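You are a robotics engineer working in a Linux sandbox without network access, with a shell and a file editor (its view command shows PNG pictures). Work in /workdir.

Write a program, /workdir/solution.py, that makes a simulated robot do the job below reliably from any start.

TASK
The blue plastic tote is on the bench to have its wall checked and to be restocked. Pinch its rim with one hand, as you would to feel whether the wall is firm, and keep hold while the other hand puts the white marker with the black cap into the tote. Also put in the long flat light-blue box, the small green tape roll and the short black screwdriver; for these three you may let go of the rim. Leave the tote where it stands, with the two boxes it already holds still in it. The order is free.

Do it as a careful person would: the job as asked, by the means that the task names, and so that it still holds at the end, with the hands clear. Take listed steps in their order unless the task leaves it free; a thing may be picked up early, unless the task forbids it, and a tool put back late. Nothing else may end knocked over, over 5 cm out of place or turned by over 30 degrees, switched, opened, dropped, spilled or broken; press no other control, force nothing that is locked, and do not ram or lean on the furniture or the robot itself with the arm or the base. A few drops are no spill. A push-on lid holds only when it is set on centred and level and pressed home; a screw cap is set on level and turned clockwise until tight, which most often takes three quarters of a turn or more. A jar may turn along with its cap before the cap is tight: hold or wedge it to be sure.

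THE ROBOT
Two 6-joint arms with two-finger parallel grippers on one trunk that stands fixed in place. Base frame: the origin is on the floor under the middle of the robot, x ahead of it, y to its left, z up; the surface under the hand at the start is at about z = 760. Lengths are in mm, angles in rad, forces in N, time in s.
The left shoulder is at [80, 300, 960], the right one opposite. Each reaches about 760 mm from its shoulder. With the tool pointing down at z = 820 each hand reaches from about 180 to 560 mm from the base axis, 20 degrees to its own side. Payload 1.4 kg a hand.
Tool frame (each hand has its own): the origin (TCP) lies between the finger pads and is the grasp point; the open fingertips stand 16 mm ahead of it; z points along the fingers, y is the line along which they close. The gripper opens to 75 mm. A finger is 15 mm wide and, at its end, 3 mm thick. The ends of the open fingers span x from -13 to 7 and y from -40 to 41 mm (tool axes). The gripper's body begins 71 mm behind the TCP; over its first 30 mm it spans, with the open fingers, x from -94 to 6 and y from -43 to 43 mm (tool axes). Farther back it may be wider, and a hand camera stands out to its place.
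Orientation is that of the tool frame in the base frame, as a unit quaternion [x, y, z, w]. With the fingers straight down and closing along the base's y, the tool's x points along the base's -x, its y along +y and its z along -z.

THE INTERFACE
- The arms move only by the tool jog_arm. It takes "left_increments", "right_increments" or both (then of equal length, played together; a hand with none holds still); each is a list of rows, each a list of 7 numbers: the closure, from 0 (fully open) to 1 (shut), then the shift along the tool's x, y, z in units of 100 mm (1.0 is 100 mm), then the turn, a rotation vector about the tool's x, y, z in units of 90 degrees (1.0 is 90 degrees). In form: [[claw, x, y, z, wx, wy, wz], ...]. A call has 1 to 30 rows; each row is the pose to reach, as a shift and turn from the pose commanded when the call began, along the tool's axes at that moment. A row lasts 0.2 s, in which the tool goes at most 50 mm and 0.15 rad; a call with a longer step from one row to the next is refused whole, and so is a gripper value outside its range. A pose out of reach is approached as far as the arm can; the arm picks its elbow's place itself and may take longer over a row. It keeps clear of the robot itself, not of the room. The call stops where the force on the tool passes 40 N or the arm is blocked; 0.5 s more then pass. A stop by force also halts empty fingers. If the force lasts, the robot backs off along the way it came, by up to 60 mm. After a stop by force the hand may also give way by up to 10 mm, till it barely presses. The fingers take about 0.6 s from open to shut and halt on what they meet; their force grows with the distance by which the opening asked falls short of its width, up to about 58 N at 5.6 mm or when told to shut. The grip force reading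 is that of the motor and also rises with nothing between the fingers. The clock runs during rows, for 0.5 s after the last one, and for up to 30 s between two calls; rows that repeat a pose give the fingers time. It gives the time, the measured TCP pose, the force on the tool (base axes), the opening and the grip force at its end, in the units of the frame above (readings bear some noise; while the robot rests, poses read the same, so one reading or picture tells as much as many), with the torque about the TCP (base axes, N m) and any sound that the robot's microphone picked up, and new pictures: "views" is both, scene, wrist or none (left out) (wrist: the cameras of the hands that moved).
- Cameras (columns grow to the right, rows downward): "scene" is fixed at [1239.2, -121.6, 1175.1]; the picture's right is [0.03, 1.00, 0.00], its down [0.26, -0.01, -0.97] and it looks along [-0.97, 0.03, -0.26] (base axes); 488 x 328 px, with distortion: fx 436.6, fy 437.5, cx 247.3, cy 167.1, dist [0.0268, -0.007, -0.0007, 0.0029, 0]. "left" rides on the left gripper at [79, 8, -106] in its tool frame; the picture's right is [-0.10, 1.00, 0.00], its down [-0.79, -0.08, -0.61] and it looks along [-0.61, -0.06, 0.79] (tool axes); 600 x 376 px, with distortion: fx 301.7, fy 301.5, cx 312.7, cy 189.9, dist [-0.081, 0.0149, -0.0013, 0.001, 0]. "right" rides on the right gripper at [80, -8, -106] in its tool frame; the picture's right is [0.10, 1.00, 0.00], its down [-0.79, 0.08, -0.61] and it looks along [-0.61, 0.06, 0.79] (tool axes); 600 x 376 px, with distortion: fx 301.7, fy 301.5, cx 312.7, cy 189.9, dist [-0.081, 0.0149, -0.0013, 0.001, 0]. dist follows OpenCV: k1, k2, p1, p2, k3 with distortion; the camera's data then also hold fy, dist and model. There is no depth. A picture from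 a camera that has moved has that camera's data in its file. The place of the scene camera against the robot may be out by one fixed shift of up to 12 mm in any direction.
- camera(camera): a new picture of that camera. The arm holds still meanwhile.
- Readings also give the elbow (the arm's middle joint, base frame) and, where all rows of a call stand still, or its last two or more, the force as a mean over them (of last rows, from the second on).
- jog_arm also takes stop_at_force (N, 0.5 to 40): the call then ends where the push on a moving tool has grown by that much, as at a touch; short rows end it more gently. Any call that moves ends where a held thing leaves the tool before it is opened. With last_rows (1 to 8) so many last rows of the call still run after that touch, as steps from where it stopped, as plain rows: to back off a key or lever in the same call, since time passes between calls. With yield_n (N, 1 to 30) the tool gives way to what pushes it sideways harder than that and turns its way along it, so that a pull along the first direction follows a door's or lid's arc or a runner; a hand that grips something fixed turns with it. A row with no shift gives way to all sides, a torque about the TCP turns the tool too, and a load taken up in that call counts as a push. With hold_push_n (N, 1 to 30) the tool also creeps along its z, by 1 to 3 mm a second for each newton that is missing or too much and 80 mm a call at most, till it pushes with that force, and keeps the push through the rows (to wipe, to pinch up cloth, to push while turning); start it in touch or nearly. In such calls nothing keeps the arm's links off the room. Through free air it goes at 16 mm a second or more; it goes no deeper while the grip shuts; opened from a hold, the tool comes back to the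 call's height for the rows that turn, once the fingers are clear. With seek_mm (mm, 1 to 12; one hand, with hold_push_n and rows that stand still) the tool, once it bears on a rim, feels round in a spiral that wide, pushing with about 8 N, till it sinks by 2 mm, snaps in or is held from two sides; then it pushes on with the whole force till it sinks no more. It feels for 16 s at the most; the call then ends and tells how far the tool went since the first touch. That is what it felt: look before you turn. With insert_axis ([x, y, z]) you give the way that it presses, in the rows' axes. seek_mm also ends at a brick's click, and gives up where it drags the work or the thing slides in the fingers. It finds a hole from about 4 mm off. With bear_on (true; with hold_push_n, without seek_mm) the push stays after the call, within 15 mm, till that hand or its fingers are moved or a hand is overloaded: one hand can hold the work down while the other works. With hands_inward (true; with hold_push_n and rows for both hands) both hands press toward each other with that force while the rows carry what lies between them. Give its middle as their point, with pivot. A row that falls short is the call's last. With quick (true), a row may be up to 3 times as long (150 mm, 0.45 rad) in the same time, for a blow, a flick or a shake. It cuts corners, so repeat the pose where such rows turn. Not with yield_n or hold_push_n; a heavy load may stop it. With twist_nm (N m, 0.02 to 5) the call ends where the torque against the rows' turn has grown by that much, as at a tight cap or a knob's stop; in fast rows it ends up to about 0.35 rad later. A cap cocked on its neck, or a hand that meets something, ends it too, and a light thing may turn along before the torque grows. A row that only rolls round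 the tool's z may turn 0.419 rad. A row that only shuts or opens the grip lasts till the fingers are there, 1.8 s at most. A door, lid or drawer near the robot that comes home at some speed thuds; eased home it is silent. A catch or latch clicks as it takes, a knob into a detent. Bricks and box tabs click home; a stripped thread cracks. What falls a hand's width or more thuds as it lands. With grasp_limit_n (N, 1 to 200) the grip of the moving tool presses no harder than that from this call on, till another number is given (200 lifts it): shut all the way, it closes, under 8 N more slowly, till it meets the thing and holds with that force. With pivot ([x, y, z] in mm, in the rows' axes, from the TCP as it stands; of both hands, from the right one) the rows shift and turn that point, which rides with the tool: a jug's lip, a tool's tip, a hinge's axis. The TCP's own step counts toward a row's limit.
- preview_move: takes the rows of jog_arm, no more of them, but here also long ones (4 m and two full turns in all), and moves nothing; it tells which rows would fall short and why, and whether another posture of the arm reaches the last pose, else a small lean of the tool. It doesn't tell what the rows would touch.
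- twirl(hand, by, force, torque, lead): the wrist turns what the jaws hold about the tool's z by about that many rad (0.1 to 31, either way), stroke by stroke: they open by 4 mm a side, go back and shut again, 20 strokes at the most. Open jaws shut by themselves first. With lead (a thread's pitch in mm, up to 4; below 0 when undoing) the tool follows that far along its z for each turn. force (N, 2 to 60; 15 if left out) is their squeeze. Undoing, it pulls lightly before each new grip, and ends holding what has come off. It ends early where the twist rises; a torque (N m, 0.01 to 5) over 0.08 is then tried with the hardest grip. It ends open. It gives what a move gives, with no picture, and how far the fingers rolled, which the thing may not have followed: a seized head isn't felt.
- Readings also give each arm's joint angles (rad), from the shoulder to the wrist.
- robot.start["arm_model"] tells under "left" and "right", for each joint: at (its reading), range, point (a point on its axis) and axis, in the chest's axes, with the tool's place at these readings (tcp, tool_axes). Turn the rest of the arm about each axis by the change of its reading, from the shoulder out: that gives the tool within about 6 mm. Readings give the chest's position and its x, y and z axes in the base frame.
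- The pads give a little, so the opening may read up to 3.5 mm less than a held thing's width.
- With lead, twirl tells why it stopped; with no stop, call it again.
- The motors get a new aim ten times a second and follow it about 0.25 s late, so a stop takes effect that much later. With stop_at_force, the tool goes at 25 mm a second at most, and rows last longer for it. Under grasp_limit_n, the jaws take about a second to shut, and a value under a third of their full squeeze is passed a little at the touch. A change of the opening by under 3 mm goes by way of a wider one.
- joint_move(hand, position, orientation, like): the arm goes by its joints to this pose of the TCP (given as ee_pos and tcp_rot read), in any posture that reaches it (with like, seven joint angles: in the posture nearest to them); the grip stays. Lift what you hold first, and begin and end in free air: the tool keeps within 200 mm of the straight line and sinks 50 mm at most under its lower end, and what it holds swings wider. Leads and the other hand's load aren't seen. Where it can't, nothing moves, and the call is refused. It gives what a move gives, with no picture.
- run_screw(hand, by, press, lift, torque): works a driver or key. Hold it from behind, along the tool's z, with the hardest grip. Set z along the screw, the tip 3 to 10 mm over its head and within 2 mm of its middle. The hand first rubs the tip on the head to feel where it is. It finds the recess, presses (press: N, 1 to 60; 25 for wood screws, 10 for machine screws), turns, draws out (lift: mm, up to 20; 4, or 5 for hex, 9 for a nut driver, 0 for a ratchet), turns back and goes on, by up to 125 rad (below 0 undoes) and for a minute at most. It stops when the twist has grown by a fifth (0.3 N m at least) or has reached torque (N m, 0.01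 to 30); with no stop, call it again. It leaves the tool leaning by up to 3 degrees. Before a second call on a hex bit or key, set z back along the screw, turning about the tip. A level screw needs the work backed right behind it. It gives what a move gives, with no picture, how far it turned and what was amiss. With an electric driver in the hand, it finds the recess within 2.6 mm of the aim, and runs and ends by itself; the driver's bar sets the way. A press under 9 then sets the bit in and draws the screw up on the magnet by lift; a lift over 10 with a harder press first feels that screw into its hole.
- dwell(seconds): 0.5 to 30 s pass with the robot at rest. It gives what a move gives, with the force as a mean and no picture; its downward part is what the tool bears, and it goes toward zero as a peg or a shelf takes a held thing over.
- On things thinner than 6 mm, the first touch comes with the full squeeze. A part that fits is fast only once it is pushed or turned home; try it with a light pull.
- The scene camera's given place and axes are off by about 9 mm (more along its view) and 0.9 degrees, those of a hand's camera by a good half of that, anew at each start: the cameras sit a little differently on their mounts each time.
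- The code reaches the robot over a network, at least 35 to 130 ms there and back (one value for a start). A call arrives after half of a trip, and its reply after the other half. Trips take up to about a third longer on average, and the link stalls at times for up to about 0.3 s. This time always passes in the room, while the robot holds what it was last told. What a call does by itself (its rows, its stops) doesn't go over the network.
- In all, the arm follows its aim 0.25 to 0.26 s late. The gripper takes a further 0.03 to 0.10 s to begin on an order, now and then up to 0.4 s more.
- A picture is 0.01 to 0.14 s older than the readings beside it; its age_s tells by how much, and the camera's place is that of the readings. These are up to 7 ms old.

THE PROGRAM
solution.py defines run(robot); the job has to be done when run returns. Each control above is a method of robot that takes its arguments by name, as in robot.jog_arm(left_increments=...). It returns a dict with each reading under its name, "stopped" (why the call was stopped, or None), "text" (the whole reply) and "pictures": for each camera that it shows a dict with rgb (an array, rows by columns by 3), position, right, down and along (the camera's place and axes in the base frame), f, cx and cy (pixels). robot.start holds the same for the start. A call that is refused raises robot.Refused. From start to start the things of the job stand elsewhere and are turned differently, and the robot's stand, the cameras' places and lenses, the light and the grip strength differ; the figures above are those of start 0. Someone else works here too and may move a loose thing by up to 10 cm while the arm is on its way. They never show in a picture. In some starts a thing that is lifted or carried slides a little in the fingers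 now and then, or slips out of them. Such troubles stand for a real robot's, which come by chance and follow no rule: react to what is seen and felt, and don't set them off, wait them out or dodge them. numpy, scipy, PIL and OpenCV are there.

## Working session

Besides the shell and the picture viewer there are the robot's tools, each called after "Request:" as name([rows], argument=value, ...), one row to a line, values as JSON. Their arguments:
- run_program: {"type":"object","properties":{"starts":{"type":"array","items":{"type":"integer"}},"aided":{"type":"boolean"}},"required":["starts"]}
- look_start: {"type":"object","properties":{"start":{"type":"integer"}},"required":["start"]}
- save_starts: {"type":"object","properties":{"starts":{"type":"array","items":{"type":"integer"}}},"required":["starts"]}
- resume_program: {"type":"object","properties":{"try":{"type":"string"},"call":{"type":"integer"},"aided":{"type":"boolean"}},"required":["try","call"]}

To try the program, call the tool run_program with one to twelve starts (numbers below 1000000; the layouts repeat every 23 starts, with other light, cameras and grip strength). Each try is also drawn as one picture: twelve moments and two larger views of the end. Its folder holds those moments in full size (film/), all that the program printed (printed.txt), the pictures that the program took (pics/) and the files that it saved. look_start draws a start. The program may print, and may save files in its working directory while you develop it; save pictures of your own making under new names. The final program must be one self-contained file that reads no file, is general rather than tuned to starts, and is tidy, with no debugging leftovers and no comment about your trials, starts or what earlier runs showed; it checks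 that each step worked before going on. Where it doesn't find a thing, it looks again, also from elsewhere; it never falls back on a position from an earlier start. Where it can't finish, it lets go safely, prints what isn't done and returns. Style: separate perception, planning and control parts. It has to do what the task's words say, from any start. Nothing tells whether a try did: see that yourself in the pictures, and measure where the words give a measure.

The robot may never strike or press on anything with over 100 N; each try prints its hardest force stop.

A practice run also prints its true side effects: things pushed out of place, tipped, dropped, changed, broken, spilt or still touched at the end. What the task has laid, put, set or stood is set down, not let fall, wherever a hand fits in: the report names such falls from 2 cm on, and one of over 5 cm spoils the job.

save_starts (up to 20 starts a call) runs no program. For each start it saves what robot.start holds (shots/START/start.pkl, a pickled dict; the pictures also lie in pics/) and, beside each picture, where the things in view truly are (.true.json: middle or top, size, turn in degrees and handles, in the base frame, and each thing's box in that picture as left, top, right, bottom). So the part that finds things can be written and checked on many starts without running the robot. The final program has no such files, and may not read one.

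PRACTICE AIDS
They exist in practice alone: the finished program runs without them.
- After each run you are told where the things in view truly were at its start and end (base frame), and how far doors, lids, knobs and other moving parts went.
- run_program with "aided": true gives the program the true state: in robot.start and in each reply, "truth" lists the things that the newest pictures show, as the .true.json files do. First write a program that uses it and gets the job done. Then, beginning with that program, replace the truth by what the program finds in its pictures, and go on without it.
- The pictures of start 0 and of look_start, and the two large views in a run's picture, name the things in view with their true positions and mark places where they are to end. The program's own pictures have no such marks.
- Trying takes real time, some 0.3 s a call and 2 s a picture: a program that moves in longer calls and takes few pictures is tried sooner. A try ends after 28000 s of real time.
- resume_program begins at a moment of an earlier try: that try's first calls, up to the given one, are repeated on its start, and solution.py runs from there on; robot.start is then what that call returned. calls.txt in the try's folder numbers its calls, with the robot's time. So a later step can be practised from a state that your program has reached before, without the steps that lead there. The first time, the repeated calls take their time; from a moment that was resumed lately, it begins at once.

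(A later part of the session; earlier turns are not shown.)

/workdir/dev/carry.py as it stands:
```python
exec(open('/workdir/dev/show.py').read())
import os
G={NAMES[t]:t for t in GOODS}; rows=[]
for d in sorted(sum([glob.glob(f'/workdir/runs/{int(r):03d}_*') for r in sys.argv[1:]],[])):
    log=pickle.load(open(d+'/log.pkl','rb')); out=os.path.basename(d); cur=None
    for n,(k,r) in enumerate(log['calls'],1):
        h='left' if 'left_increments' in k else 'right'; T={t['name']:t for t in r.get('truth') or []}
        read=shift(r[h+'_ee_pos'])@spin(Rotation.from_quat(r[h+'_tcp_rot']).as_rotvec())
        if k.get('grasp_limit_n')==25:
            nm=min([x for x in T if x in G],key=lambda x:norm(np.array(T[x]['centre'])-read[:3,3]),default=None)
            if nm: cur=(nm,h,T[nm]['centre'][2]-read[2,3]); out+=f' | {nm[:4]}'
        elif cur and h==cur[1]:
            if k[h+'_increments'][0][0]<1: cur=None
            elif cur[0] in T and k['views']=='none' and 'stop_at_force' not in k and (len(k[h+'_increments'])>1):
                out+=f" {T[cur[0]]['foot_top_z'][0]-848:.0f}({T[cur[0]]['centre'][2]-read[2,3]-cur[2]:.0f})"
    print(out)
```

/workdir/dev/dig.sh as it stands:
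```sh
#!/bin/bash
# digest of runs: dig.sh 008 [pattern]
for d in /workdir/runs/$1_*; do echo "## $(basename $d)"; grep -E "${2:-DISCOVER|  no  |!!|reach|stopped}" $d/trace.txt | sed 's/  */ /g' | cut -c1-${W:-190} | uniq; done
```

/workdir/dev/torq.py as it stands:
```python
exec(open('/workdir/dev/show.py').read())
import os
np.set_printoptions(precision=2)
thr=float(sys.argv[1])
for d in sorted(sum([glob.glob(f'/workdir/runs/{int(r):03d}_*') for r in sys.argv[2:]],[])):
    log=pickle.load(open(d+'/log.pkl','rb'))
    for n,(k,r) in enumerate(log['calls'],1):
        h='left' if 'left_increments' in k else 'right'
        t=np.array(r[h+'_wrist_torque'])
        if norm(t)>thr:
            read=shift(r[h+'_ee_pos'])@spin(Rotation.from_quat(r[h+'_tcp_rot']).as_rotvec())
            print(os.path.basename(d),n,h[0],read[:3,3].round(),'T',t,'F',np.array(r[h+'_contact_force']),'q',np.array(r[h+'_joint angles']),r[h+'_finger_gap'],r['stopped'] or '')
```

Request:
run_program(starts=[123,124,125,126,127,128,129,130,131,132,133,134], aided=true)

```text
start 123: the program ran to its end; ended at 208 s after 133 calls; force stops 0; side effects: none; picture: runs/014_start123/film.png
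truly, at the start (base frame, mm): marker pen middle [513.0, -277.0, 769.0], turned -76.0 degrees; blue tote middle [422.0, -40.0, 804.0], turned -5.0 degrees; nozzle strip box middle [480.0, 257.0, 770.0], turned -136.0 degrees; insulating tape middle [374.0, 399.0, 769.0], turned 79.0 degrees; stubby screwdriver middle [453.0, -423.0, 776.0], turned 160.0 degrees; lint-free foam pad middle [635.0, -325.0, 776.0]; swab box middle [465.0, -44.0, 795.0], turned 85.0 degrees; filter box middle [380.0, -26.0, 795.0], turned 85.0 degrees; tool drawer middle [480.0, 360.0, 609.0], slid to 0.0 (shut 0.0, open 340.0); blue print button middle [685.0, -212.0, 788.0], slid to -0.0 (shut 0.0, open 4.0); bench scale tare button middle [634.0, -525.0, 779.0], slid to -0.0 (shut 0.0, open 2.0); cartridge drawer middle [480.0, -90.0, 609.0], slid to 0.0 (shut 0.0, open 340.0); proof printer power switch middle [750.0, -212.0, 790.0], turned to 90.0 degrees (shut 0.0, open 90.0); bench scale middle [720.0, -470.0, 769.0], turned -90.0 degrees; lab beaker middle [770.0, -330.0, 807.0], turned -90.0 degrees; proof head middle [792.0, 260.0, 865.0], slid to 0.0 (shut 0.0, open 350.0)
truly, at the end (base frame, mm): marker pen middle [419.0, -57.0, 834.0], turned -95.0 degrees; blue tote middle [422.0, -40.0, 804.0], turned -5.0 degrees; nozzle strip box middle [374.0, -30.0, 836.0], turned 85.0 degrees; insulating tape middle [478.0, 21.0, 835.0], turned 78.0 degrees; stubby screwdriver middle [466.0, -79.0, 842.0], turned -98.0 degrees; filter box middle [380.0, -26.0, 795.0], turned 85.0 degrees; swab box middle [465.0, -44.0, 795.0], turned 85.0 degrees; lint-free foam pad middle [635.0, -325.0, 776.0]; tool drawer middle [480.0, 360.0, 609.0], slid to 0.0 (shut 0.0, open 340.0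)
truly, parts that move: tool drawer slides from 0 (shut) to 340 (open) mm: 0 at the start, 0 to 0 on the way, 0 at the end; blue print button slides from 0 (shut) to 4 (open) mm: -0 at the start, -0 to -0 on the way, -0 at the end; bench scale tare button slides from 0 (shut) to 2 (open) mm: -0 at the start, -0 to -0 on the way, -0 at the end; cartridge drawer slides from 0 (shut) to 340 (open) mm: 0 at the start, 0 to 0 on the way, 0 at the end; proof printer power switch turns from 0 (shut) to 90 (open) degrees: 90 at the start, 90 to 90 on the way, 90 at the end; proof head slides from 0 (shut) to 350 (open) mm: 0 at the start, 0 to 0 on the way, 0 at the end; tape drawer slides from 0 (shut) to 340 (open) mm: 0 at the start, 0 to 0 on the way, 0 at the end
The marker is in the tote.
The light-blue box is in the tote.
The tape roll is in the tote.
The screwdriver is in the tote.

start 124: the program ran to its end; ended at 234 s after 146 calls; force stops 0; side effects: none; picture: runs/014_start124/film.png
truly, at the start (base frame, mm): marker pen middle [434.0, -227.0, 769.0], turned 88.0 degrees; blue tote middle [455.0, 5.0, 804.0], turned 96.0 degrees; nozzle strip box middle [402.0, 181.0, 770.0], turned -9.0 degrees; insulating tape middle [393.0, 321.0, 769.0], turned 67.0 degrees; stubby screwdriver middle [385.0, -433.0, 776.0], turned 40.0 degrees; lint-free foam pad middle [635.0, -325.0, 776.0]; swab box middle [450.0, 48.0, 795.0], turned -174.0 degrees; filter box middle [450.0, -39.0, 795.0], turned -174.0 degrees; tool drawer middle [480.0, 360.0, 609.0], slid to 0.0 (shut 0.0, open 340.0); blue print button middle [685.0, -212.0, 788.0], slid to -0.0 (shut 0.0, open 4.0); ink cartridge middle [727.0, 260.0, 835.0], turned -90.0 degrees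; bench scale tare button middle [634.0, -525.0, 779.0], slid to -0.0 (shut 0.0, open 2.0); cartridge drawer middle [480.0, -90.0, 609.0], slid to 0.0 (shut 0.0, open 340.0); proof printer power switch middle [750.0, -212.0, 790.0], turned to 90.0 degrees (shut 0.0, open 90.0); bench scale middle [720.0, -470.0, 769.0], turned -90.0 degrees; lab beaker middle [770.0, -330.0, 807.0], turned -90.0 degrees
truly, at the end (base frame, mm): marker pen middle [433.0, 1.0, 833.0], turned 6.0 degrees; blue tote middle [455.0, 4.0, 804.0], turned 96.0 degrees; nozzle strip box middle [447.0, 50.0, 836.0], turned 6.0 degrees; insulating tape middle [528.0, -40.0, 835.0], turned 28.0 degrees; stubby screwdriver middle [415.0, -48.0, 842.0], turned 5.0 degrees; swab box middle [451.0, 47.0, 795.0], turned -174.0 degrees; filter box middle [450.0, -40.0, 795.0], turned -174.0 degrees; lint-free foam pad middle [635.0, -325.0, 776.0]; tool drawer middle [480.0, 360.0, 609.0], slid to 0.0 (shut 0.0, open 340.0)
truly, parts that move: tool drawer slides from 0 (shut) to 340 (open) mm: 0 at the start, 0 to 0 on the way, 0 at the end; blue print button slides from 0 (shut) to 4 (open) mm: -0 at the start, -0 to -0 on the way, -0 at the end; bench scale tare button slides from 0 (shut) to 2 (open) mm: -0 at the start, -0 to -0 on the way, -0 at the end; cartridge drawer slides from 0 (shut) to 340 (open) mm: 0 at the start, 0 to 0 on the way, 0 at the end; proof printer power switch turns from 0 (shut) to 90 (open) degrees: 90 at the start, 90 to 90 on the way, 90 at the end; tape drawer slides from 0 (shut) to 340 (open) mm: 0 at the start, 0 to 0 on the way, 0 at the end; proof head slides from 0 (shut) to 350 (open) mm: 0 at the start, 0 to 0 on the way, 0 at the end
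tape roll: the tape roll isn't seen where it was
The marker is in the tote.
The light-blue box is in the tote.
The tape roll is in the tote.
The screwdriver is in the tote.

start 125: the program ran to its end; ended at 200 s after 134 calls; force stops 0; side effects: none; picture: runs/014_start125/film.png
truly, at the start (base frame, mm): marker pen middle [554.0, -239.0, 769.0], turned 81.0 degrees; blue tote middle [527.0, -10.0, 804.0], turned -92.0 degrees; nozzle strip box middle [443.0, 269.0, 770.0], turned 4.0 degrees; insulating tape middle [629.0, 320.0, 769.0], turned 76.0 degrees; stubby screwdriver middle [559.0, -362.0, 776.0], turned -179.0 degrees; swab box middle [526.0, -53.0, 795.0], turned -2.0 degrees; lint-free foam pad middle [685.0, -325.0, 776.0]; tool drawer middle [530.0, 360.0, 609.0], slid to 0.0 (shut 0.0, open 340.0); filter box middle [538.0, 33.0, 795.0], turned -2.0 degrees; blue print button middle [735.0, -212.0, 788.0], slid to -0.0 (shut 0.0, open 4.0); cartridge drawer middle [530.0, -90.0, 609.0], slid to 0.0 (shut 0.0, open 340.0); tape drawer middle [530.0, -540.0, 609.0], slid to 0.0 (shut 0.0, open 340.0); ink cartridge middle [777.0, 260.0, 835.0], turned -90.0 degrees; bench scale middle [770.0, -470.0, 769.0], turned -90.0 degrees; proof printer power switch middle [800.0, -212.0, 790.0], turned to 90.0 degrees (shut 0.0, open 90.0); lab beaker middle [820.0, -330.0, 807.0], turned -90.0 degrees
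truly, at the end (base frame, mm): marker pen middle [507.0, -12.0, 833.0], turned -2.0 degrees; blue tote middle [527.0, -10.0, 804.0], turned -92.0 degrees; nozzle strip box middle [531.0, 37.0, 836.0], turned -2.0 degrees; insulating tape middle [461.0, -57.0, 835.0], turned 16.0 degrees; stubby screwdriver middle [572.0, -44.0, 842.0], turned 178.0 degrees; swab box middle [527.0, -55.0, 795.0], turned -2.0 degrees
truly, parts that move: tool drawer slides from 0 (shut) to 340 (open) mm: 0 at the start, 0 to 0 on the way, 0 at the end; blue print button slides from 0 (shut) to 4 (open) mm: -0 at the start, -0 to -0 on the way, -0 at the end; cartridge drawer slides from 0 (shut) to 340 (open) mm: 0 at the start, 0 to 0 on the way, 0 at the end; tape drawer slides from 0 (shut) to 340 (open) mm: 0 at the start, 0 to 0 on the way, 0 at the end; proof printer power switch turns from 0 (shut) to 90 (open) degrees: 90 at the start, 90 to 90 on the way, 90 at the end; bench scale tare button slides from 0 (shut) to 2 (open) mm: -0 at the start, -0 to -0 on the way, -0 at the end; proof head slides from 0 (shut) to 350 (open) mm: 0 at the start, 0 to 0 on the way, 0 at the end
The marker is in the tote.
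The light-blue box is in the tote.
The tape roll is in the tote.
The screwdriver is in the tote.

start 126: the program ran to its end; ended at 225 s after 141 calls; force stops 0; side effects: none; picture: runs/014_start126/film.png
truly, at the start (base frame, mm): marker pen middle [519.0, -236.0, 769.0], turned 116.0 degrees; blue tote middle [550.0, 33.0, 804.0], turned -171.0 degrees; nozzle strip box middle [532.0, 298.0, 770.0], turned -25.0 degrees; insulating tape middle [516.0, 414.0, 769.0], turned 175.0 degrees; stubby screwdriver middle [507.0, -456.0, 776.0], turned -43.0 degrees; lint-free foam pad middle [685.0, -325.0, 776.0]; tool drawer middle [530.0, 360.0, 609.0], slid to 0.0 (shut 0.0, open 340.0); swab box middle [508.0, 26.0, 795.0], turned -81.0 degrees; filter box middle [594.0, 30.0, 795.0], turned -81.0 degrees; blue print button middle [735.0, -212.0, 788.0], slid to -0.0 (shut 0.0, open 4.0); cartridge drawer middle [530.0, -90.0, 609.0], slid to 0.0 (shut 0.0, open 340.0); bench scale tare button middle [684.0, -525.0, 779.0], slid to -0.0 (shut 0.0, open 2.0); ink cartridge middle [777.0, 260.0, 835.0], turned -90.0 degrees; tape drawer middle [530.0, -540.0, 609.0], slid to 0.0 (shut 0.0, open 340.0); proof printer power switch middle [800.0, -212.0, 790.0], turned to 90.0 degrees (shut 0.0, open 90.0); bench scale middle [770.0, -470.0, 769.0], turned -90.0 degrees
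truly, at the end (base frame, mm): marker pen middle [553.0, 13.0, 834.0], turned 99.0 degrees; blue tote middle [550.0, 32.0, 804.0], turned -171.0 degrees; nozzle strip box middle [598.0, 39.0, 836.0], turned -81.0 degrees; insulating tape middle [493.0, 89.0, 835.0], turned -172.0 degrees; stubby screwdriver middle [516.0, -14.0, 842.0], turned 101.0 degrees; swab box middle [505.0, 25.0, 795.0], turned -82.0 degrees; lint-free foam pad middle [685.0, -325.0, 776.0]
truly, parts that move: tool drawer slides from 0 (shut) to 340 (open) mm: 0 at the start, 0 to 0 on the way, 0 at the end; blue print button slides from 0 (shut) to 4 (open) mm: -0 at the start, -0 to -0 on the way, -0 at the end; cartridge drawer slides from 0 (shut) to 340 (open) mm: 0 at the start, 0 to 0 on the way, 0 at the end; bench scale tare button slides from 0 (shut) to 2 (open) mm: -0 at the start, -0 to -0 on the way, -0 at the end; tape drawer slides from 0 (shut) to 340 (open) mm: 0 at the start, 0 to 0 on the way, 0 at the end; proof printer power switch turns from 0 (shut) to 90 (open) degrees: 90 at the start, 90 to 90 on the way, 90 at the end; proof head slides from 0 (shut) to 350 (open) mm: 0 at the start, 0 to 0 on the way, 0 at the end
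marker: the fingers didn't get over the marker
marker: the fingers didn't get near the marker
The marker is in the tote.
The light-blue box is in the tote.
The tape roll is in the tote.
The screwdriver is in the tote.

start 127: the program ran to its end; ended at 224 s after 147 calls; force stops 0; side effects: none; picture: runs/014_start127/film.png
truly, at the start (base frame, mm): marker pen middle [505.0, -289.0, 769.0], turned 11.0 degrees; blue tote middle [540.0, -50.0, 804.0], turned 0.0 degrees; nozzle strip box middle [572.0, 171.0, 770.0], turned 162.0 degrees; insulating tape middle [623.0, 471.0, 769.0], turned -37.0 degrees; stubby screwdriver middle [548.0, -370.0, 776.0], turned -159.0 degrees; filter box middle [497.0, -40.0, 795.0], turned 90.0 degrees; tool drawer middle [530.0, 310.0, 609.0], slid to 0.0 (shut 0.0, open 340.0); lint-free foam pad middle [685.0, -375.0, 776.0]; swab box middle [583.0, -50.0, 795.0], turned 90.0 degrees; cartridge drawer middle [530.0, -140.0, 609.0], slid to 0.0 (shut 0.0, open 340.0); blue print button middle [735.0, -262.0, 788.0], slid to -0.0 (shut 0.0, open 4.0); ink cartridge middle [777.0, 210.0, 835.0], turned -90.0 degrees; bench scale tare button middle [684.0, -575.0, 779.0], slid to -0.0 (shut 0.0, open 2.0); proof printer power switch middle [800.0, -262.0, 790.0], turned to 90.0 degrees (shut 0.0, open 90.0); tape drawer middle [530.0, -590.0, 609.0], slid to 0.0 (shut 0.0, open 340.0); bench scale middle [770.0, -520.0, 769.0], turned -90.0 degrees
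truly, at the end (base frame, mm): marker pen middle [541.0, -40.0, 834.0], turned 90.0 degrees; blue tote middle [540.0, -50.0, 804.0], turned 0.0 degrees; nozzle strip box middle [492.0, -49.0, 836.0], turned 90.0 degrees; insulating tape middle [590.0, 13.0, 835.0], turned -97.0 degrees; stubby screwdriver middle [563.0, -116.0, 842.0], turned -148.0 degrees; filter box middle [496.0, -40.0, 795.0], turned 89.0 degrees
truly, parts that move: tool drawer slides from 0 (shut) to 340 (open) mm: 0 at the start, 0 to 0 on the way, 0 at the end; cartridge drawer slides from 0 (shut) to 340 (open) mm: 0 at the start, 0 to 0 on the way, 0 at the end; blue print button slides from 0 (shut) to 4 (open) mm: -0 at the start, -0 to -0 on the way, -0 at the end; bench scale tare button slides from 0 (shut) to 2 (open) mm: -0 at the start, -0 to -0 on the way, -0 at the end; proof printer power switch turns from 0 (shut) to 90 (open) degrees: 90 at the start, 90 to 90 on the way, 90 at the end; tape drawer slides from 0 (shut) to 340 (open) mm: 0 at the start, 0 to 0 on the way, 0 at the end; proof head slides from 0 (shut) to 350 (open) mm: 0 at the start, 0 to 0 on the way, 0 at the end
marker: the marker isn't seen where it was
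The marker is in the tote.
The light-blue box is in the tote.
The tape roll is in the tote.
The screwdriver is in the tote.

start 128: the program ran to its end; ended at 257 s after 165 calls; force stops 0; side effects: none; picture: runs/014_start128/film.png
truly, at the start (base frame, mm): marker pen middle [508.0, -377.0, 769.0], turned -67.0 degrees; blue tote middle [451.0, -82.0, 804.0], turned -174.0 degrees; nozzle strip box middle [553.0, 299.0, 770.0], turned -89.0 degrees; insulating tape middle [475.0, 359.0, 769.0], turned -99.0 degrees; stubby screwdriver middle [378.0, -385.0, 776.0], turned -36.0 degrees; tool drawer middle [480.0, 310.0, 609.0], slid to 0.0 (shut 0.0, open 340.0); tape drawer middle [480.0, -590.0, 609.0], slid to 0.0 (shut 0.0, open 340.0); ink cartridge middle [727.0, 210.0, 835.0], turned -90.0 degrees; lint-free foam pad middle [635.0, -375.0, 776.0]; swab box middle [408.0, -87.0, 795.0], turned -84.0 degrees; proof head middle [792.0, 210.0, 865.0], slid to 0.0 (shut 0.0, open 350.0); filter box middle [495.0, -87.0, 795.0], turned -84.0 degrees; bench scale middle [720.0, -520.0, 769.0], turned -90.0 degrees; proof sheet middle [740.0, 30.0, 782.0], its own corners [[686.0, 103.0, 782.0], [689.0, -45.0, 782.0], [794.0, -43.0, 782.0], [791.0, 105.0, 782.0]], 100% lying open
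truly, at the end (base frame, mm): marker pen middle [454.0, -105.0, 833.0], turned -83.0 degrees; blue tote middle [451.0, -82.0, 804.0], turned -174.0 degrees; nozzle strip box middle [401.0, -85.0, 836.0], turned -84.0 degrees; insulating tape middle [493.0, -13.0, 835.0], turned -103.0 degrees; stubby screwdriver middle [505.0, -122.0, 843.0], turned 103.0 degrees; swab box middle [408.0, -87.0, 795.0], turned -84.0 degrees; filter box middle [498.0, -88.0, 795.0], turned -82.0 degrees; lint-free foam pad middle [635.0, -375.0, 776.0]; tool drawer middle [480.0, 310.0, 609.0], slid to 0.0 (shut 0.0, open 340.0); blue print button middle [685.0, -262.0, 788.0], slid to -0.0 (shut 0.0, open 4.0)
truly, parts that move: tool drawer slides from 0 (shut) to 340 (open) mm: 0 at the start, 0 to 0 on the way, 0 at the end; tape drawer slides from 0 (shut) to 340 (open) mm: 0 at the start, 0 to 0 on the way, 0 at the end; proof head slides from 0 (shut) to 350 (open) mm: 0 at the start, 0 to 0 on the way, 0 at the end; blue print button slides from 0 (shut) to 4 (open) mm: -0 at the start, -0 to -0 on the way, -0 at the end; bench scale tare button slides from 0 (shut) to 2 (open) mm: -0 at the start, -0 to -0 on the way, -0 at the end; cartridge drawer slides from 0 (shut) to 340 (open) mm: 0 at the start, 0 to 0 on the way, 0 at the end; proof printer power switch turns from 0 (shut) to 90 (open) degrees: 90 at the start, 90 to 90 on the way, 90 at the end
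screwdriver: it has slipped out of the fingers
The marker is in the tote.
The light-blue box is in the tote.
The tape roll is in the tote.
The screwdriver is in the tote.

start 129: the program ran to its end; ended at 334 s after 206 calls; force stops 0; side effects: none; picture: runs/014_start129/film.png
truly, at the start (base frame, mm): marker pen middle [478.0, -241.0, 769.0], turned 151.0 degrees; blue tote middle [451.0, -11.0, 804.0], turned 57.0 degrees; nozzle strip box middle [422.0, 289.0, 770.0], turned 40.0 degrees; insulating tape middle [473.0, 497.0, 769.0], turned -67.0 degrees; stubby screwdriver middle [530.0, -379.0, 776.0], turned -111.0 degrees; lint-free foam pad middle [635.0, -275.0, 776.0]; filter box middle [419.0, -42.0, 795.0], turned 147.0 degrees; swab box middle [475.0, 25.0, 795.0], turned 147.0 degrees; bench scale tare button middle [634.0, -475.0, 779.0], slid to -0.0 (shut 0.0, open 2.0); blue print button middle [685.0, -162.0, 788.0], slid to -0.0 (shut 0.0, open 4.0); ink cartridge middle [727.0, 310.0, 835.0], turned -90.0 degrees; bench scale middle [720.0, -420.0, 769.0], turned -90.0 degrees; rubber stamp middle [630.0, -565.0, 799.0], turned -90.0 degrees; lab beaker middle [770.0, -280.0, 807.0], turned -90.0 degrees; cartridge drawer middle [480.0, -40.0, 609.0], slid to 0.0 (shut 0.0, open 340.0); proof printer power switch middle [750.0, -162.0, 790.0], turned to 90.0 degrees (shut 0.0, open 90.0)
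truly, at the end (base frame, mm): marker pen middle [473.0, -24.0, 835.0], turned 150.0 degrees; blue tote middle [449.0, -13.0, 804.0], turned 57.0 degrees; nozzle strip box middle [475.0, 25.0, 836.0], turned -34.0 degrees; insulating tape middle [367.0, -18.0, 835.0], turned 71.0 degrees; stubby screwdriver middle [462.0, -77.0, 842.0], turned -35.0 degrees; filter box middle [418.0, -44.0, 795.0], turned 147.0 degrees; lint-free foam pad middle [635.0, -275.0, 776.0]; bench scale tare button middle [634.0, -475.0, 779.0], slid to -0.0 (shut 0.0, open 2.0); swab box middle [473.0, 23.0, 795.0], turned 147.0 degrees; tool drawer middle [480.0, 410.0, 609.0], slid to 0.0 (shut 0.0, open 340.0)
truly, parts that move: bench scale tare button slides from 0 (shut) to 2 (open) mm: -0 at the start, -0 to -0 on the way, -0 at the end; blue print button slides from 0 (shut) to 4 (open) mm: -0 at the start, -0 to -0 on the way, -0 at the end; cartridge drawer slides from 0 (shut) to 340 (open) mm: 0 at the start, 0 to 0 on the way, 0 at the end; proof printer power switch turns from 0 (shut) to 90 (open) degrees: 90 at the start, 90 to 90 on the way, 90 at the end; tape drawer slides from 0 (shut) to 340 (open) mm: 0 at the start, 0 to 0 on the way, 0 at the end; tool drawer slides from 0 (shut) to 340 (open) mm: 0 at the start, 0 to 0 on the way, 0 at the end; proof head slides from 0 (shut) to 350 (open) mm: 0 at the start, 0 to 0 on the way, 0 at the end
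marker: the marker isn't seen where it was
tape roll: it has slipped out of the fingers
screwdriver: it has slipped out of the fingers
The marker is in the tote.
The light-blue box is in the tote.
The tape roll is in the tote.
The screwdriver is in the tote.

start 130: the program ran to its end; ended at 221 s after 136 calls; force stops 0; side effects: none; picture: runs/014_start130/film.png
truly, at the start (base frame, mm): marker pen middle [429.0, -387.0, 769.0], turned 151.0 degrees; blue tote middle [418.0, -88.0, 804.0], turned -123.0 degrees; nozzle strip box middle [496.0, 229.0, 770.0], turned 84.0 degrees; insulating tape middle [448.0, 392.0, 769.0], turned -12.0 degrees; stubby screwdriver middle [450.0, -512.0, 776.0], turned -146.0 degrees; swab box middle [395.0, -124.0, 795.0], turned -33.0 degrees; lint-free foam pad middle [585.0, -375.0, 776.0]; blue print button middle [635.0, -262.0, 788.0], slid to -0.0 (shut 0.0, open 4.0); filter box middle [450.0, -57.0, 795.0], turned -33.0 degrees; ink cartridge middle [677.0, 210.0, 835.0], turned -90.0 degrees; proof printer power switch middle [700.0, -262.0, 790.0], turned to 90.0 degrees (shut 0.0, open 90.0); lab beaker middle [720.0, -380.0, 807.0], turned -90.0 degrees; bench scale tare button middle [584.0, -575.0, 779.0], slid to -0.0 (shut 0.0, open 2.0); proof head middle [742.0, 210.0, 865.0], slid to 0.0 (shut 0.0, open 350.0); bench scale middle [670.0, -520.0, 769.0], turned -90.0 degrees; proof sheet middle [755.0, 440.0, 760.0], its own corners [[708.0, 517.0, 760.0], [697.0, 370.0, 760.0], [802.0, 363.0, 760.0], [813.0, 510.0, 760.0]], 100% lying open
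truly, at the end (base frame, mm): marker pen middle [436.0, -99.0, 835.0], turned 147.0 degrees; blue tote middle [418.0, -88.0, 804.0], turned -123.0 degrees; nozzle strip box middle [437.0, -46.0, 836.0], turned 147.0 degrees; insulating tape middle [337.0, -93.0, 835.0], turned -42.0 degrees; stubby screwdriver middle [432.0, -153.0, 842.0], turned 148.0 degrees; swab box middle [395.0, -125.0, 795.0], turned -33.0 degrees; lint-free foam pad middle [585.0, -375.0, 776.0]; filter box middle [449.0, -57.0, 795.0], turned -33.0 degrees; blue print button middle [635.0, -262.0, 788.0], slid to -0.0 (shut 0.0, open 4.0); tool drawer middle [430.0, 310.0, 609.0], slid to 0.0 (shut 0.0, open 340.0); bench scale tare button middle [584.0, -575.0, 779.0], slid to -0.0 (shut 0.0, open 2.0)
truly, parts that move: blue print button slides from 0 (shut) to 4 (open) mm: -0 at the start, -0 to -0 on the way, -0 at the end; proof printer power switch turns from 0 (shut) to 90 (open) degrees: 90 at the start, 90 to 90 on the way, 90 at the end; bench scale tare button slides from 0 (shut) to 2 (open) mm: -0 at the start, -0 to -0 on the way, -0 at the end; proof head slides from 0 (shut) to 350 (open) mm: 0 at the start, 0 to 0 on the way, 0 at the end; cartridge drawer slides from 0 (shut) to 340 (open) mm: 0 at the start, 0 to 0 on the way, 0 at the end; tape drawer slides from 0 (shut) to 340 (open) mm: 0 at the start, 0 to 0 on the way, 0 at the end; tool drawer slides from 0 (shut) to 340 (open) mm: 0 at the start, 0 to 0 on the way, 0 at the end
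The marker is in the tote.
The light-blue box is in the tote.
The tape roll is in the tote.
The screwdriver is in the tote.

start 131: the program ran to its end; ended at 226 s after 145 calls; force stops 0; side effects: none; picture: runs/014_start131/film.png
truly, at the start (base frame, mm): marker pen middle [545.0, -221.0, 769.0], turned 166.0 degrees; blue tote middle [445.0, -16.0, 804.0], turned 62.0 degrees; nozzle strip box middle [444.0, 204.0, 770.0], turned 12.0 degrees; insulating tape middle [527.0, 502.0, 769.0], turned 155.0 degrees; stubby screwdriver middle [368.0, -242.0, 776.0], turned -134.0 degrees; lint-free foam pad middle [635.0, -325.0, 776.0]; filter box middle [416.0, -49.0, 795.0], turned 152.0 degrees; swab box middle [465.0, 22.0, 795.0], turned 152.0 degrees; blue print button middle [685.0, -212.0, 788.0], slid to -0.0 (shut 0.0, open 4.0); ink cartridge middle [727.0, 260.0, 835.0], turned -90.0 degrees; bench scale tare button middle [634.0, -525.0, 779.0], slid to -0.0 (shut 0.0, open 2.0); cartridge drawer middle [480.0, -90.0, 609.0], slid to 0.0 (shut 0.0, open 340.0); proof printer power switch middle [750.0, -212.0, 790.0], turned to 90.0 degrees (shut 0.0, open 90.0); bench scale middle [720.0, -470.0, 769.0], turned -90.0 degrees; lab beaker middle [770.0, -330.0, 807.0], turned -90.0 degrees; proof head middle [792.0, 260.0, 865.0], slid to 0.0 (shut 0.0, open 350.0)
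truly, at the end (base frame, mm): marker pen middle [466.0, -27.0, 834.0], turned 152.0 degrees; blue tote middle [445.0, -17.0, 804.0], turned 62.0 degrees; nozzle strip box middle [465.0, 25.0, 836.0], turned -28.0 degrees; insulating tape middle [365.0, -29.0, 835.0], turned 10.0 degrees; stubby screwdriver middle [465.0, -73.0, 842.0], turned 152.0 degrees; filter box middle [416.0, -51.0, 795.0], turned 152.0 degrees; swab box middle [465.0, 21.0, 795.0], turned 152.0 degrees; tool drawer middle [480.0, 360.0, 609.0], slid to 0.0 (shut 0.0, open 340.0); lint-free foam pad middle [635.0, -325.0, 776.0]
truly, parts that move: blue print button slides from 0 (shut) to 4 (open) mm: -0 at the start, -0 to -0 on the way, -0 at the end; bench scale tare button slides from 0 (shut) to 2 (open) mm: -0 at the start, -0 to -0 on the way, -0 at the end; cartridge drawer slides from 0 (shut) to 340 (open) mm: 0 at the start, 0 to 0 on the way, 0 at the end; proof printer power switch turns from 0 (shut) to 90 (open) degrees: 90 at the start, 90 to 90 on the way, 90 at the end; proof head slides from 0 (shut) to 350 (open) mm: 0 at the start, 0 to 0 on the way, 0 at the end; tape drawer slides from 0 (shut) to 340 (open) mm: 0 at the start, 0 to 0 on the way, 0 at the end; tool drawer slides from 0 (shut) to 340 (open) mm: 0 at the start, 0 to 0 on the way, 0 at the end
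tape roll: the tape roll lies 54 mm and 0 degrees from where it was thought to be
The marker is in the tote.
The light-blue box is in the tote.
The tape roll is in the tote.
The screwdriver is in the tote.

start 132: the program ran to its end; ended at 219 s after 134 calls; force stops 0; side effects: none; picture: runs/014_start132/film.png
truly, at the start (base frame, mm): marker pen middle [434.0, -154.0, 769.0], turned -176.0 degrees; blue tote middle [477.0, 61.0, 804.0], turned 173.0 degrees; nozzle strip box middle [478.0, 394.0, 770.0], turned 97.0 degrees; insulating tape middle [565.0, 487.0, 769.0], turned 177.0 degrees; stubby screwdriver middle [595.0, -414.0, 776.0], turned 148.0 degrees; swab box middle [434.0, 66.0, 795.0], turned -97.0 degrees; filter box middle [519.0, 46.0, 795.0], turned -97.0 degrees; lint-free foam pad middle [685.0, -275.0, 776.0]; tool drawer middle [530.0, 410.0, 609.0], slid to 0.0 (shut 0.0, open 340.0); bench scale tare button middle [684.0, -475.0, 779.0], slid to -0.0 (shut 0.0, open 2.0); tape drawer middle [530.0, -490.0, 609.0], slid to 0.0 (shut 0.0, open 340.0); blue print button middle [735.0, -162.0, 788.0], slid to -0.0 (shut 0.0, open 4.0); ink cartridge middle [777.0, 310.0, 835.0], turned -90.0 degrees; rubber stamp middle [680.0, -565.0, 799.0], turned -90.0 degrees; cartridge drawer middle [530.0, -40.0, 609.0], slid to 0.0 (shut 0.0, open 340.0); bench scale middle [770.0, -420.0, 769.0], turned -90.0 degrees
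truly, at the end (base frame, mm): marker pen middle [473.0, 46.0, 834.0], turned -97.0 degrees; blue tote middle [477.0, 61.0, 804.0], turned 173.0 degrees; nozzle strip box middle [429.0, 68.0, 836.0], turned -97.0 degrees; insulating tape middle [531.0, 119.0, 835.0], turned 168.0 degrees; stubby screwdriver middle [522.0, 19.0, 842.0], turned -98.0 degrees; swab box middle [434.0, 66.0, 795.0], turned -97.0 degrees; lint-free foam pad middle [685.0, -275.0, 776.0]; filter box middle [517.0, 46.0, 795.0], turned -97.0 degrees
truly, parts that move: tool drawer slides from 0 (shut) to 340 (open) mm: 0 at the start, 0 to 0 on the way, 0 at the end; bench scale tare button slides from 0 (shut) to 2 (open) mm: -0 at the start, -0 to -0 on the way, -0 at the end; tape drawer slides from 0 (shut) to 340 (open) mm: 0 at the start, 0 to 0 on the way, 0 at the end; blue print button slides from 0 (shut) to 4 (open) mm: -0 at the start, -0 to -0 on the way, -0 at the end; cartridge drawer slides from 0 (shut) to 340 (open) mm: 0 at the start, 0 to 0 on the way, 0 at the end; proof printer power switch turns from 0 (shut) to 90 (open) degrees: 90 at the start, 90 to 90 on the way, 90 at the end; proof head slides from 0 (shut) to 350 (open) mm: 0 at the start, 0 to 0 on the way, 0 at the end
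The marker is in the tote.
The light-blue box is in the tote.
The tape roll is in the tote.
The screwdriver is in the tote.

start 133: the program ran to its end; ended at 218 s after 130 calls; force stops 0; side effects: none; picture: runs/014_start133/film.png
truly, at the start (base frame, mm): marker pen middle [354.0, -273.0, 769.0], turned 80.0 degrees; blue tote middle [441.0, -49.0, 804.0], turned 107.0 degrees; nozzle strip box middle [592.0, 326.0, 770.0], turned 94.0 degrees; insulating tape middle [424.0, 460.0, 769.0], turned -57.0 degrees; stubby screwdriver middle [440.0, -280.0, 776.0], turned 69.0 degrees; filter box middle [444.0, -93.0, 795.0], turned -163.0 degrees; lint-free foam pad middle [635.0, -325.0, 776.0]; swab box middle [428.0, -8.0, 795.0], turned -163.0 degrees; blue print button middle [685.0, -212.0, 788.0], slid to -0.0 (shut 0.0, open 4.0); ink cartridge middle [727.0, 260.0, 835.0], turned -90.0 degrees; bench scale tare button middle [634.0, -525.0, 779.0], slid to -0.0 (shut 0.0, open 2.0); cartridge drawer middle [480.0, -90.0, 609.0], slid to 0.0 (shut 0.0, open 340.0); proof printer power switch middle [750.0, -212.0, 790.0], turned to 90.0 degrees (shut 0.0, open 90.0); bench scale middle [720.0, -470.0, 769.0], turned -90.0 degrees; lab beaker middle [770.0, -330.0, 807.0], turned -90.0 degrees; proof head middle [792.0, 260.0, 865.0], slid to 0.0 (shut 0.0, open 350.0)
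truly, at the end (base frame, mm): marker pen middle [422.0, -58.0, 834.0], turned 16.0 degrees; blue tote middle [441.0, -49.0, 804.0], turned 107.0 degrees; nozzle strip box middle [420.0, -7.0, 836.0], turned -164.0 degrees; insulating tape middle [392.0, -116.0, 835.0], turned -144.0 degrees; stubby screwdriver middle [492.0, -70.0, 842.0], turned 46.0 degrees; filter box middle [445.0, -93.0, 795.0], turned -163.0 degrees; swab box middle [430.0, -11.0, 795.0], turned -165.0 degrees; lint-free foam pad middle [635.0, -325.0, 776.0]; tool drawer middle [480.0, 360.0, 609.0], slid to 0.0 (shut 0.0, open 340.0)
truly, parts that move: blue print button slides from 0 (shut) to 4 (open) mm: -0 at the start, -0 to -0 on the way, -0 at the end; bench scale tare button slides from 0 (shut) to 2 (open) mm: -0 at the start, -0 to -0 on the way, -0 at the end; cartridge drawer slides from 0 (shut) to 340 (open) mm: 0 at the start, 0 to 0 on the way, 0 at the end; proof printer power switch turns from 0 (shut) to 90 (open) degrees: 90 at the start, 90 to 90 on the way, 90 at the end; proof head slides from 0 (shut) to 350 (open) mm: 0 at the start, 0 to 0 on the way, 0 at the end; tape drawer slides from 0 (shut) to 340 (open) mm: 0 at the start, 0 to 0 on the way, 0 at the end; tool drawer slides from 0 (shut) to 340 (open) mm: 0 at the start, 0 to 0 on the way, 0 at the end
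The marker is in the tote.
The light-blue box is in the tote.
The tape roll is in the tote.
The screwdriver is in the tote.

start 134: the program ran to its end; ended at 231 s after 136 calls; force stops 0; side effects: none; picture: runs/014_start134/film.png
truly, at the start (base frame, mm): marker pen middle [469.0, -383.0, 769.0], turned -3.0 degrees; blue tote middle [499.0, -78.0, 804.0], turned 13.0 degrees; nozzle strip box middle [371.0, 249.0, 770.0], turned -101.0 degrees; insulating tape middle [487.0, 377.0, 769.0], turned -169.0 degrees; stubby screwdriver middle [472.0, -495.0, 776.0], turned -84.0 degrees; filter box middle [455.0, -78.0, 795.0], turned 103.0 degrees; lint-free foam pad middle [635.0, -375.0, 776.0]; swab box middle [541.0, -68.0, 795.0], turned 103.0 degrees; tool drawer middle [480.0, 310.0, 609.0], slid to 0.0 (shut 0.0, open 340.0); blue print button middle [685.0, -262.0, 788.0], slid to -0.0 (shut 0.0, open 4.0); cartridge drawer middle [480.0, -140.0, 609.0], slid to 0.0 (shut 0.0, open 340.0); ink cartridge middle [727.0, 210.0, 835.0], turned -90.0 degrees; proof printer power switch middle [750.0, -262.0, 790.0], turned to 90.0 degrees (shut 0.0, open 90.0); bench scale tare button middle [634.0, -575.0, 779.0], slid to -0.0 (shut 0.0, open 2.0); lab beaker middle [770.0, -380.0, 807.0], turned -90.0 degrees; proof head middle [792.0, 210.0, 865.0], slid to 0.0 (shut 0.0, open 350.0)
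truly, at the end (base frame, mm): marker pen middle [503.0, -94.0, 835.0], turned 103.0 degrees; blue tote middle [500.0, -79.0, 804.0], turned 13.0 degrees; nozzle strip box middle [450.0, -84.0, 836.0], turned 103.0 degrees; insulating tape middle [531.0, -4.0, 835.0], turned -156.0 degrees; stubby screwdriver middle [559.0, -108.0, 842.0], turned -77.0 degrees; filter box middle [455.0, -79.0, 795.0], turned 103.0 degrees; lint-free foam pad middle [635.0, -375.0, 776.0]; swab box middle [540.0, -69.0, 795.0], turned 103.0 degrees; tool drawer middle [480.0, 310.0, 609.0], slid to 0.0 (shut 0.0, open 340.0); blue print button middle [685.0, -262.0, 788.0], slid to -0.0 (shut 0.0, open 4.0)
truly, parts that move: tool drawer slides from 0 (shut) to 340 (open) mm: 0 at the start, 0 to 0 on the way, 0 at the end; blue print button slides from 0 (shut) to 4 (open) mm: -0 at the start, -0 to -0 on the way, -0 at the end; cartridge drawer slides from 0 (shut) to 340 (open) mm: 0 at the start, 0 to 0 on the way, 0 at the end; proof printer power switch turns from 0 (shut) to 90 (open) degrees: 90 at the start, 90 to 90 on the way, 90 at the end; bench scale tare button slides from 0 (shut) to 2 (open) mm: -0 at the start, -0 to -0 on the way, -0 at the end; proof head slides from 0 (shut) to 350 (open) mm: 0 at the start, 0 to 0 on the way, 0 at the end; tape drawer slides from 0 (shut) to 340 (open) mm: 0 at the start, 0 to 0 on the way, 0 at the end; cleaner spray bottle trigger turns from 0 (shut) to 20 (open) degrees: -0 at the start, -0 to -0 on the way, -0 at the end
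The marker is in the tote.
The light-blue box is in the tote.
The tape roll is in the tote.
The screwdriver is in the tote.
```

```bash
cd /workdir; head -c 300 solution.py; echo; wc -l solution.py; W=230 dev/dig.sh 014 '  no  |!!|reach|stopped' | grep -v '^##.*XX'; python dev/torq.py 0.6 14; python dev/carry.py 14 | cut -c1-170
```

```text
"""Restock the blue tote.

One hand pinches the tote's rim while the other lays the marker inside; then the long box,
the tape roll and the screwdriver are laid beside it, on the two boxes that the tote holds.

Parts: geometry, models, perception, planning, control. Lengths are in mm and angles in r
1649 solution.py
## 014_start123
## 014_start124
 no tape rol at [390. 329. 760.] 1 err [28. 93.] -66 s0.00 w0.05 v1.00 l0.10 obs54
!! the tape roll isn't seen where it was
## 014_start125
## 014_start126
!! the fingers didn't get over the marker
 #36 t77.0 r n20 d[-42.1 0.4 -23.5] -> [493.7, -235.0, 914.0] gap 75.1 ff 0.0 F [-3.6, -0.2, -4.1] right hand out of reach, approached as far as the arm can: row 1 (row 1: joint 4 at its end (1 is at the shoulder); short by 3.0 mm
!! the fingers didn't get near the marker
## 014_start127
 no marker at [ 518. -279. 760.] 11 err [49. 56.] 2 s0.29 w0.04 v0.80 l0.28 obs44
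!! the marker isn't seen where it was
## 014_start128
 #126 t199.6 r n5 d[ -31.5 -0.3 -127.5] -> [351.8, -371.2, 902.2] gap 4.0 ff 0.1 F [0.1, -0.9, 0.5] stopped in row 5 (right hand): the held thing left the tool; the commanded pose is now the measured one
!! it has slipped out of the fingers
## 014_start129
 no marker at [ 470. -264. 760.] 148 err [ 39. -62.] -1 s0.27 w0.20 v0.89 l0.22 obs44
!! the marker isn't seen where it was
 #110 t185.0 l n5 d[ -10.9 6. -127.2] -> [469.5, 481.9, 886.5] gap 39.3 ff 0.1 F [2.3, 1.3, 1.1] stopped in row 5 (left hand): the held thing left the tool; the commanded pose is now the measured one
!! it has slipped out of the fingers
 #165 t271.5 r n5 d[ 3.4 6.5 -130.6] -> [548.1, -356.7, 907.4] gap 4.4 ff 0.0 F [7.5, -1.0, 2.5] stopped in row 5 (right hand): the held thing left the tool; the commanded pose is now the measured one
!! it has slipped out of the fingers
## 014_start130
## 014_start131
!! the tape roll lies 54 mm and 0 degrees from where it was thought to be
## 014_start132
## 014_start133
## 014_start134
 #61 t123.3 l n15 d[ -23.2 -215.5 90.7] -> [345.2, 138.3, 926.7] gap 75.1 ff 0.0 F [-3.6, 4.4, -1.5] left hand out of reach, approached as far as the arm can: row 15 (row 15: joint 6 at its end (1 is at the shoulder); short by 5.0
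014_start126 32 r [ 525. -263.  930.] T [-0.08 -0.89  0.05] F [-14.4   2.1  -5.7] q [-0.07  0.87  0.    0.82  1.4   1.37  1.03] 75.0 
014_start126 33 r [ 525. -263.  930.] T [-0.06 -0.85  0.04] F [-11.6   1.4  -5.6] q [-0.07  0.87  0.    0.82  1.4   1.37  1.03] 75.0 
014_start126 35 r [ 489. -235.  909.] T [-0.06 -0.74 -0.01] F [-1.9  0.4 -4.7] q [-0.02  0.85  0.    0.97  1.42  1.35  1.09] 41.8 
014_start126 36 r [ 494. -235.  914.] T [ 0.   -0.78 -0.04] F [-3.6 -0.2 -4.1] q [-0.02  0.85  0.    0.95  1.42  1.35  1.06] 75.1 
014_start126 38 r [ 517. -257.  934.] T [-0.15 -0.6   0.07] F [-13.2   0.8  -4.4] q [-0.06  0.84  0.    0.85  1.41  1.36  1.03] 75.1 
014_start126 39 r [ 517. -258.  934.] T [-0.09 -0.61  0.02] F [-9.4  1.7 -3.8] q [-0.06  0.84  0.    0.85  1.41  1.36  1.03] 75.1 
014_start134 112 r [ 482. -505.  941.] T [-0.45 -0.62  0.03] F [-11.6   8.   -5.6] q [-0.59  0.86  0.    0.79  1.4   1.41  0.94] 75.1 
014_start134 113 r [ 482. -506.  941.] T [-0.44 -0.56  0.05] F [-8.3  6.2 -5. ] q [-0.59  0.86  0.    0.79  1.4   1.41  0.94] 75.1 
014_start123 | mark 18(-1) 21(-1) | nozz 19(-1) 31(-2) 31(-3) | insu 29(-0) 29(-2) | stub 22(-1) 29(-2)
014_start124 | mark 24(-1) 28(0) | nozz 21(-1) 30(-2) | insu 33(-2) 27(-3) | stub 30(-2) 30(-2)
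014_start125 | mark 25(-1) 17(-5) | nozz 20(-2) 26(-10) | insu 13(-2) 26(-3) | stub 14(-2) 35(-5)
014_start126 | mark 24(-2) 27(-11) | nozz 18(-2) 31(-1) | insu 19(-2) 31(-1) | stub 22(-3) 33(0) 33(0)
014_start127 | mark 20(-2) 30(-0) | nozz 12(-1) 30(-5) | insu 13(-2) 30(-0) | stub 17(0) 35(-1)
014_start128 | mark 12(-3) 12(-10) | nozz 26(-1) 24(-4) | insu 26(-3) 30(-2) | stub -98(-123) | stub 19(-2) 22(-3)
014_start129 | mark 24(-2) 25(-6) | nozz 27(-1) 21(-8) | insu -88(-112) | insu 18(-2) 34(1) 21(-6) | stub -88(-130) | stub 24(-1) 28(0)
014_start130 | mark 22(-1) 26(-0) | nozz 18(-1) 30(2) | insu 23(-2) 22(-0) | stub 24(0) 30(-1)
014_start131 | mark 11(-1) 22(0) | nozz 18(-1) 33(-3) | insu 21(-1) 27(-0) 24(-1) | stub 31(1) 28(0)
014_start132 | mark 23(-2) 30(-4) | nozz 16(-1) 33(-1) 27(-2) | insu 17(-2) 29(-1) | stub 17(-1) 27(0)
014_start133 | mark 29(-1) 25(-5) | nozz 25(-1) 26(-3) | insu 26(-2) 21(-5) | stub 27(-2) 33(-1)
014_start134 | mark 25(-1) 25(-0) | nozz 25(-2) 30(-7) 28(-7) | insu 26(-1) 32(-1) | stub 32(-2) 27(-12)
```

```bash
cd /workdir; awk '/== pick_up marker/{n++} n>=1 && n<=3' runs/014_start126/trace.txt | sed 's/  */ /g' | cut -c1-250 | head -24
```

```text
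== pick_up marker right cost 2.7 spot [ 2.5 -22. ] 90 tilt 22 slack 24 goal [543.8 8.9 844.1]
 #32 t68.3 r n14 d[-201.8 85.5 110.6] -> [524.7, -262.8, 929.6] gap 75.0 ff 0.1 F [-14.4, 2.1, -5.7] 
 SEE marker at [ 504. -246. 760.] 115 err [-15. -10.] -1 s0.98 w0.98 v0.92 l0.65 obs43
 obs43 right hand err [ 2. -18. -8.] [2.5 2.6 0.6] change [-1. 1. -1.] [-0.1 -0.1 -0.3]
 #34 t70.9 r n5 d[ 8.6 -9.5 118.1] -> [478.0, -235.3, 813.2] gap 41.8 ff 0.1 F [10.3, -0.5, -1.5] 
!! the fingers didn't get over the marker
== put_back 
== plan 
== pick_up marker right cost 3.7 spot [ 3.7 -22. ] 90 tilt 26 slack 38 goal [545.9 -17. 844.1]
 #35 t75.8 r n4 d[ 33.4 -17.2 -96.7] -> [489.0, -234.9, 908.8] gap 41.8 ff 0.1 F [-1.9, 0.4, -4.7] 
 #36 t77.0 r n20 d[-42.1 0.4 -23.5] -> [493.7, -235.0, 914.0] gap 75.1 ff 0.0 F [-3.6, -0.2, -4.1] right hand out of reach, approached as far as the arm can: row 1 (row 1: joint 4 at its end (1 is at the shoulder); short by 3.0 mm and 0.052 rad)
 #37 t79.8 r n11 d[ -8.7 -42.6 -5.7] -> [435.7, -262.1, 921.4] gap 75.1 ff 0.0 F [6.9, -0.2, 0.6] 
!! the fingers didn't get near the marker
== put_back 
== plan 
== pick_up marker right cost 7.5 spot [ 2.5 -22. ] 90 tilt 22 slack 24 goal [543.4 8.3 844.1]
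 #38 t86.5 r n12 d[-64.1 4.6 -8.5] -> [517.0, -257.3, 933.8] gap 75.1 ff 0.2 F [-13.2, 0.8, -4.4] 
 SEE marker at [ 503. -246. 760.] 115 err [-16. -10.] -1 s0.99 w1.00 v1.00 l0.51 obs44
 obs44 right hand err [ 3. -18. -7.] [2.6 2.7 0.6] change [1. 1. 0.] [-0. 0. -0.3]
 #40 t89.0 r n5 d[ -3.5 -4.9 120.9] -> [495.4, -241.7, 820.8] gap 42.0 ff 0.2 F [1.4, 0.3, 1.7] 
 SEE marker at [ 503. -246. 760.] 115 err [-16. -10.] -1 s0.92 w0.75 v0.76 l0.32 obs45
 obs45 right hand err [ 1. -18. -6.] [2.8 2.6 0.6] change [-2. 1. 2.] [ 0.2 -0.1 -0.1]
 #42 t90.7 r n1 d[-9.4 23. 15. ] -> [513.1, -236.2, 798.3] gap 42.0 ff 0.0 F [-9.5, -0.3, 1.0] 
 #43 t91.5 r n1 d[-3.9 4.3 3.4] -> [518.9, -236.6, 795.5] gap 42.0 ff 0.0 F [-10.7, -0.1, 2.2] 
```

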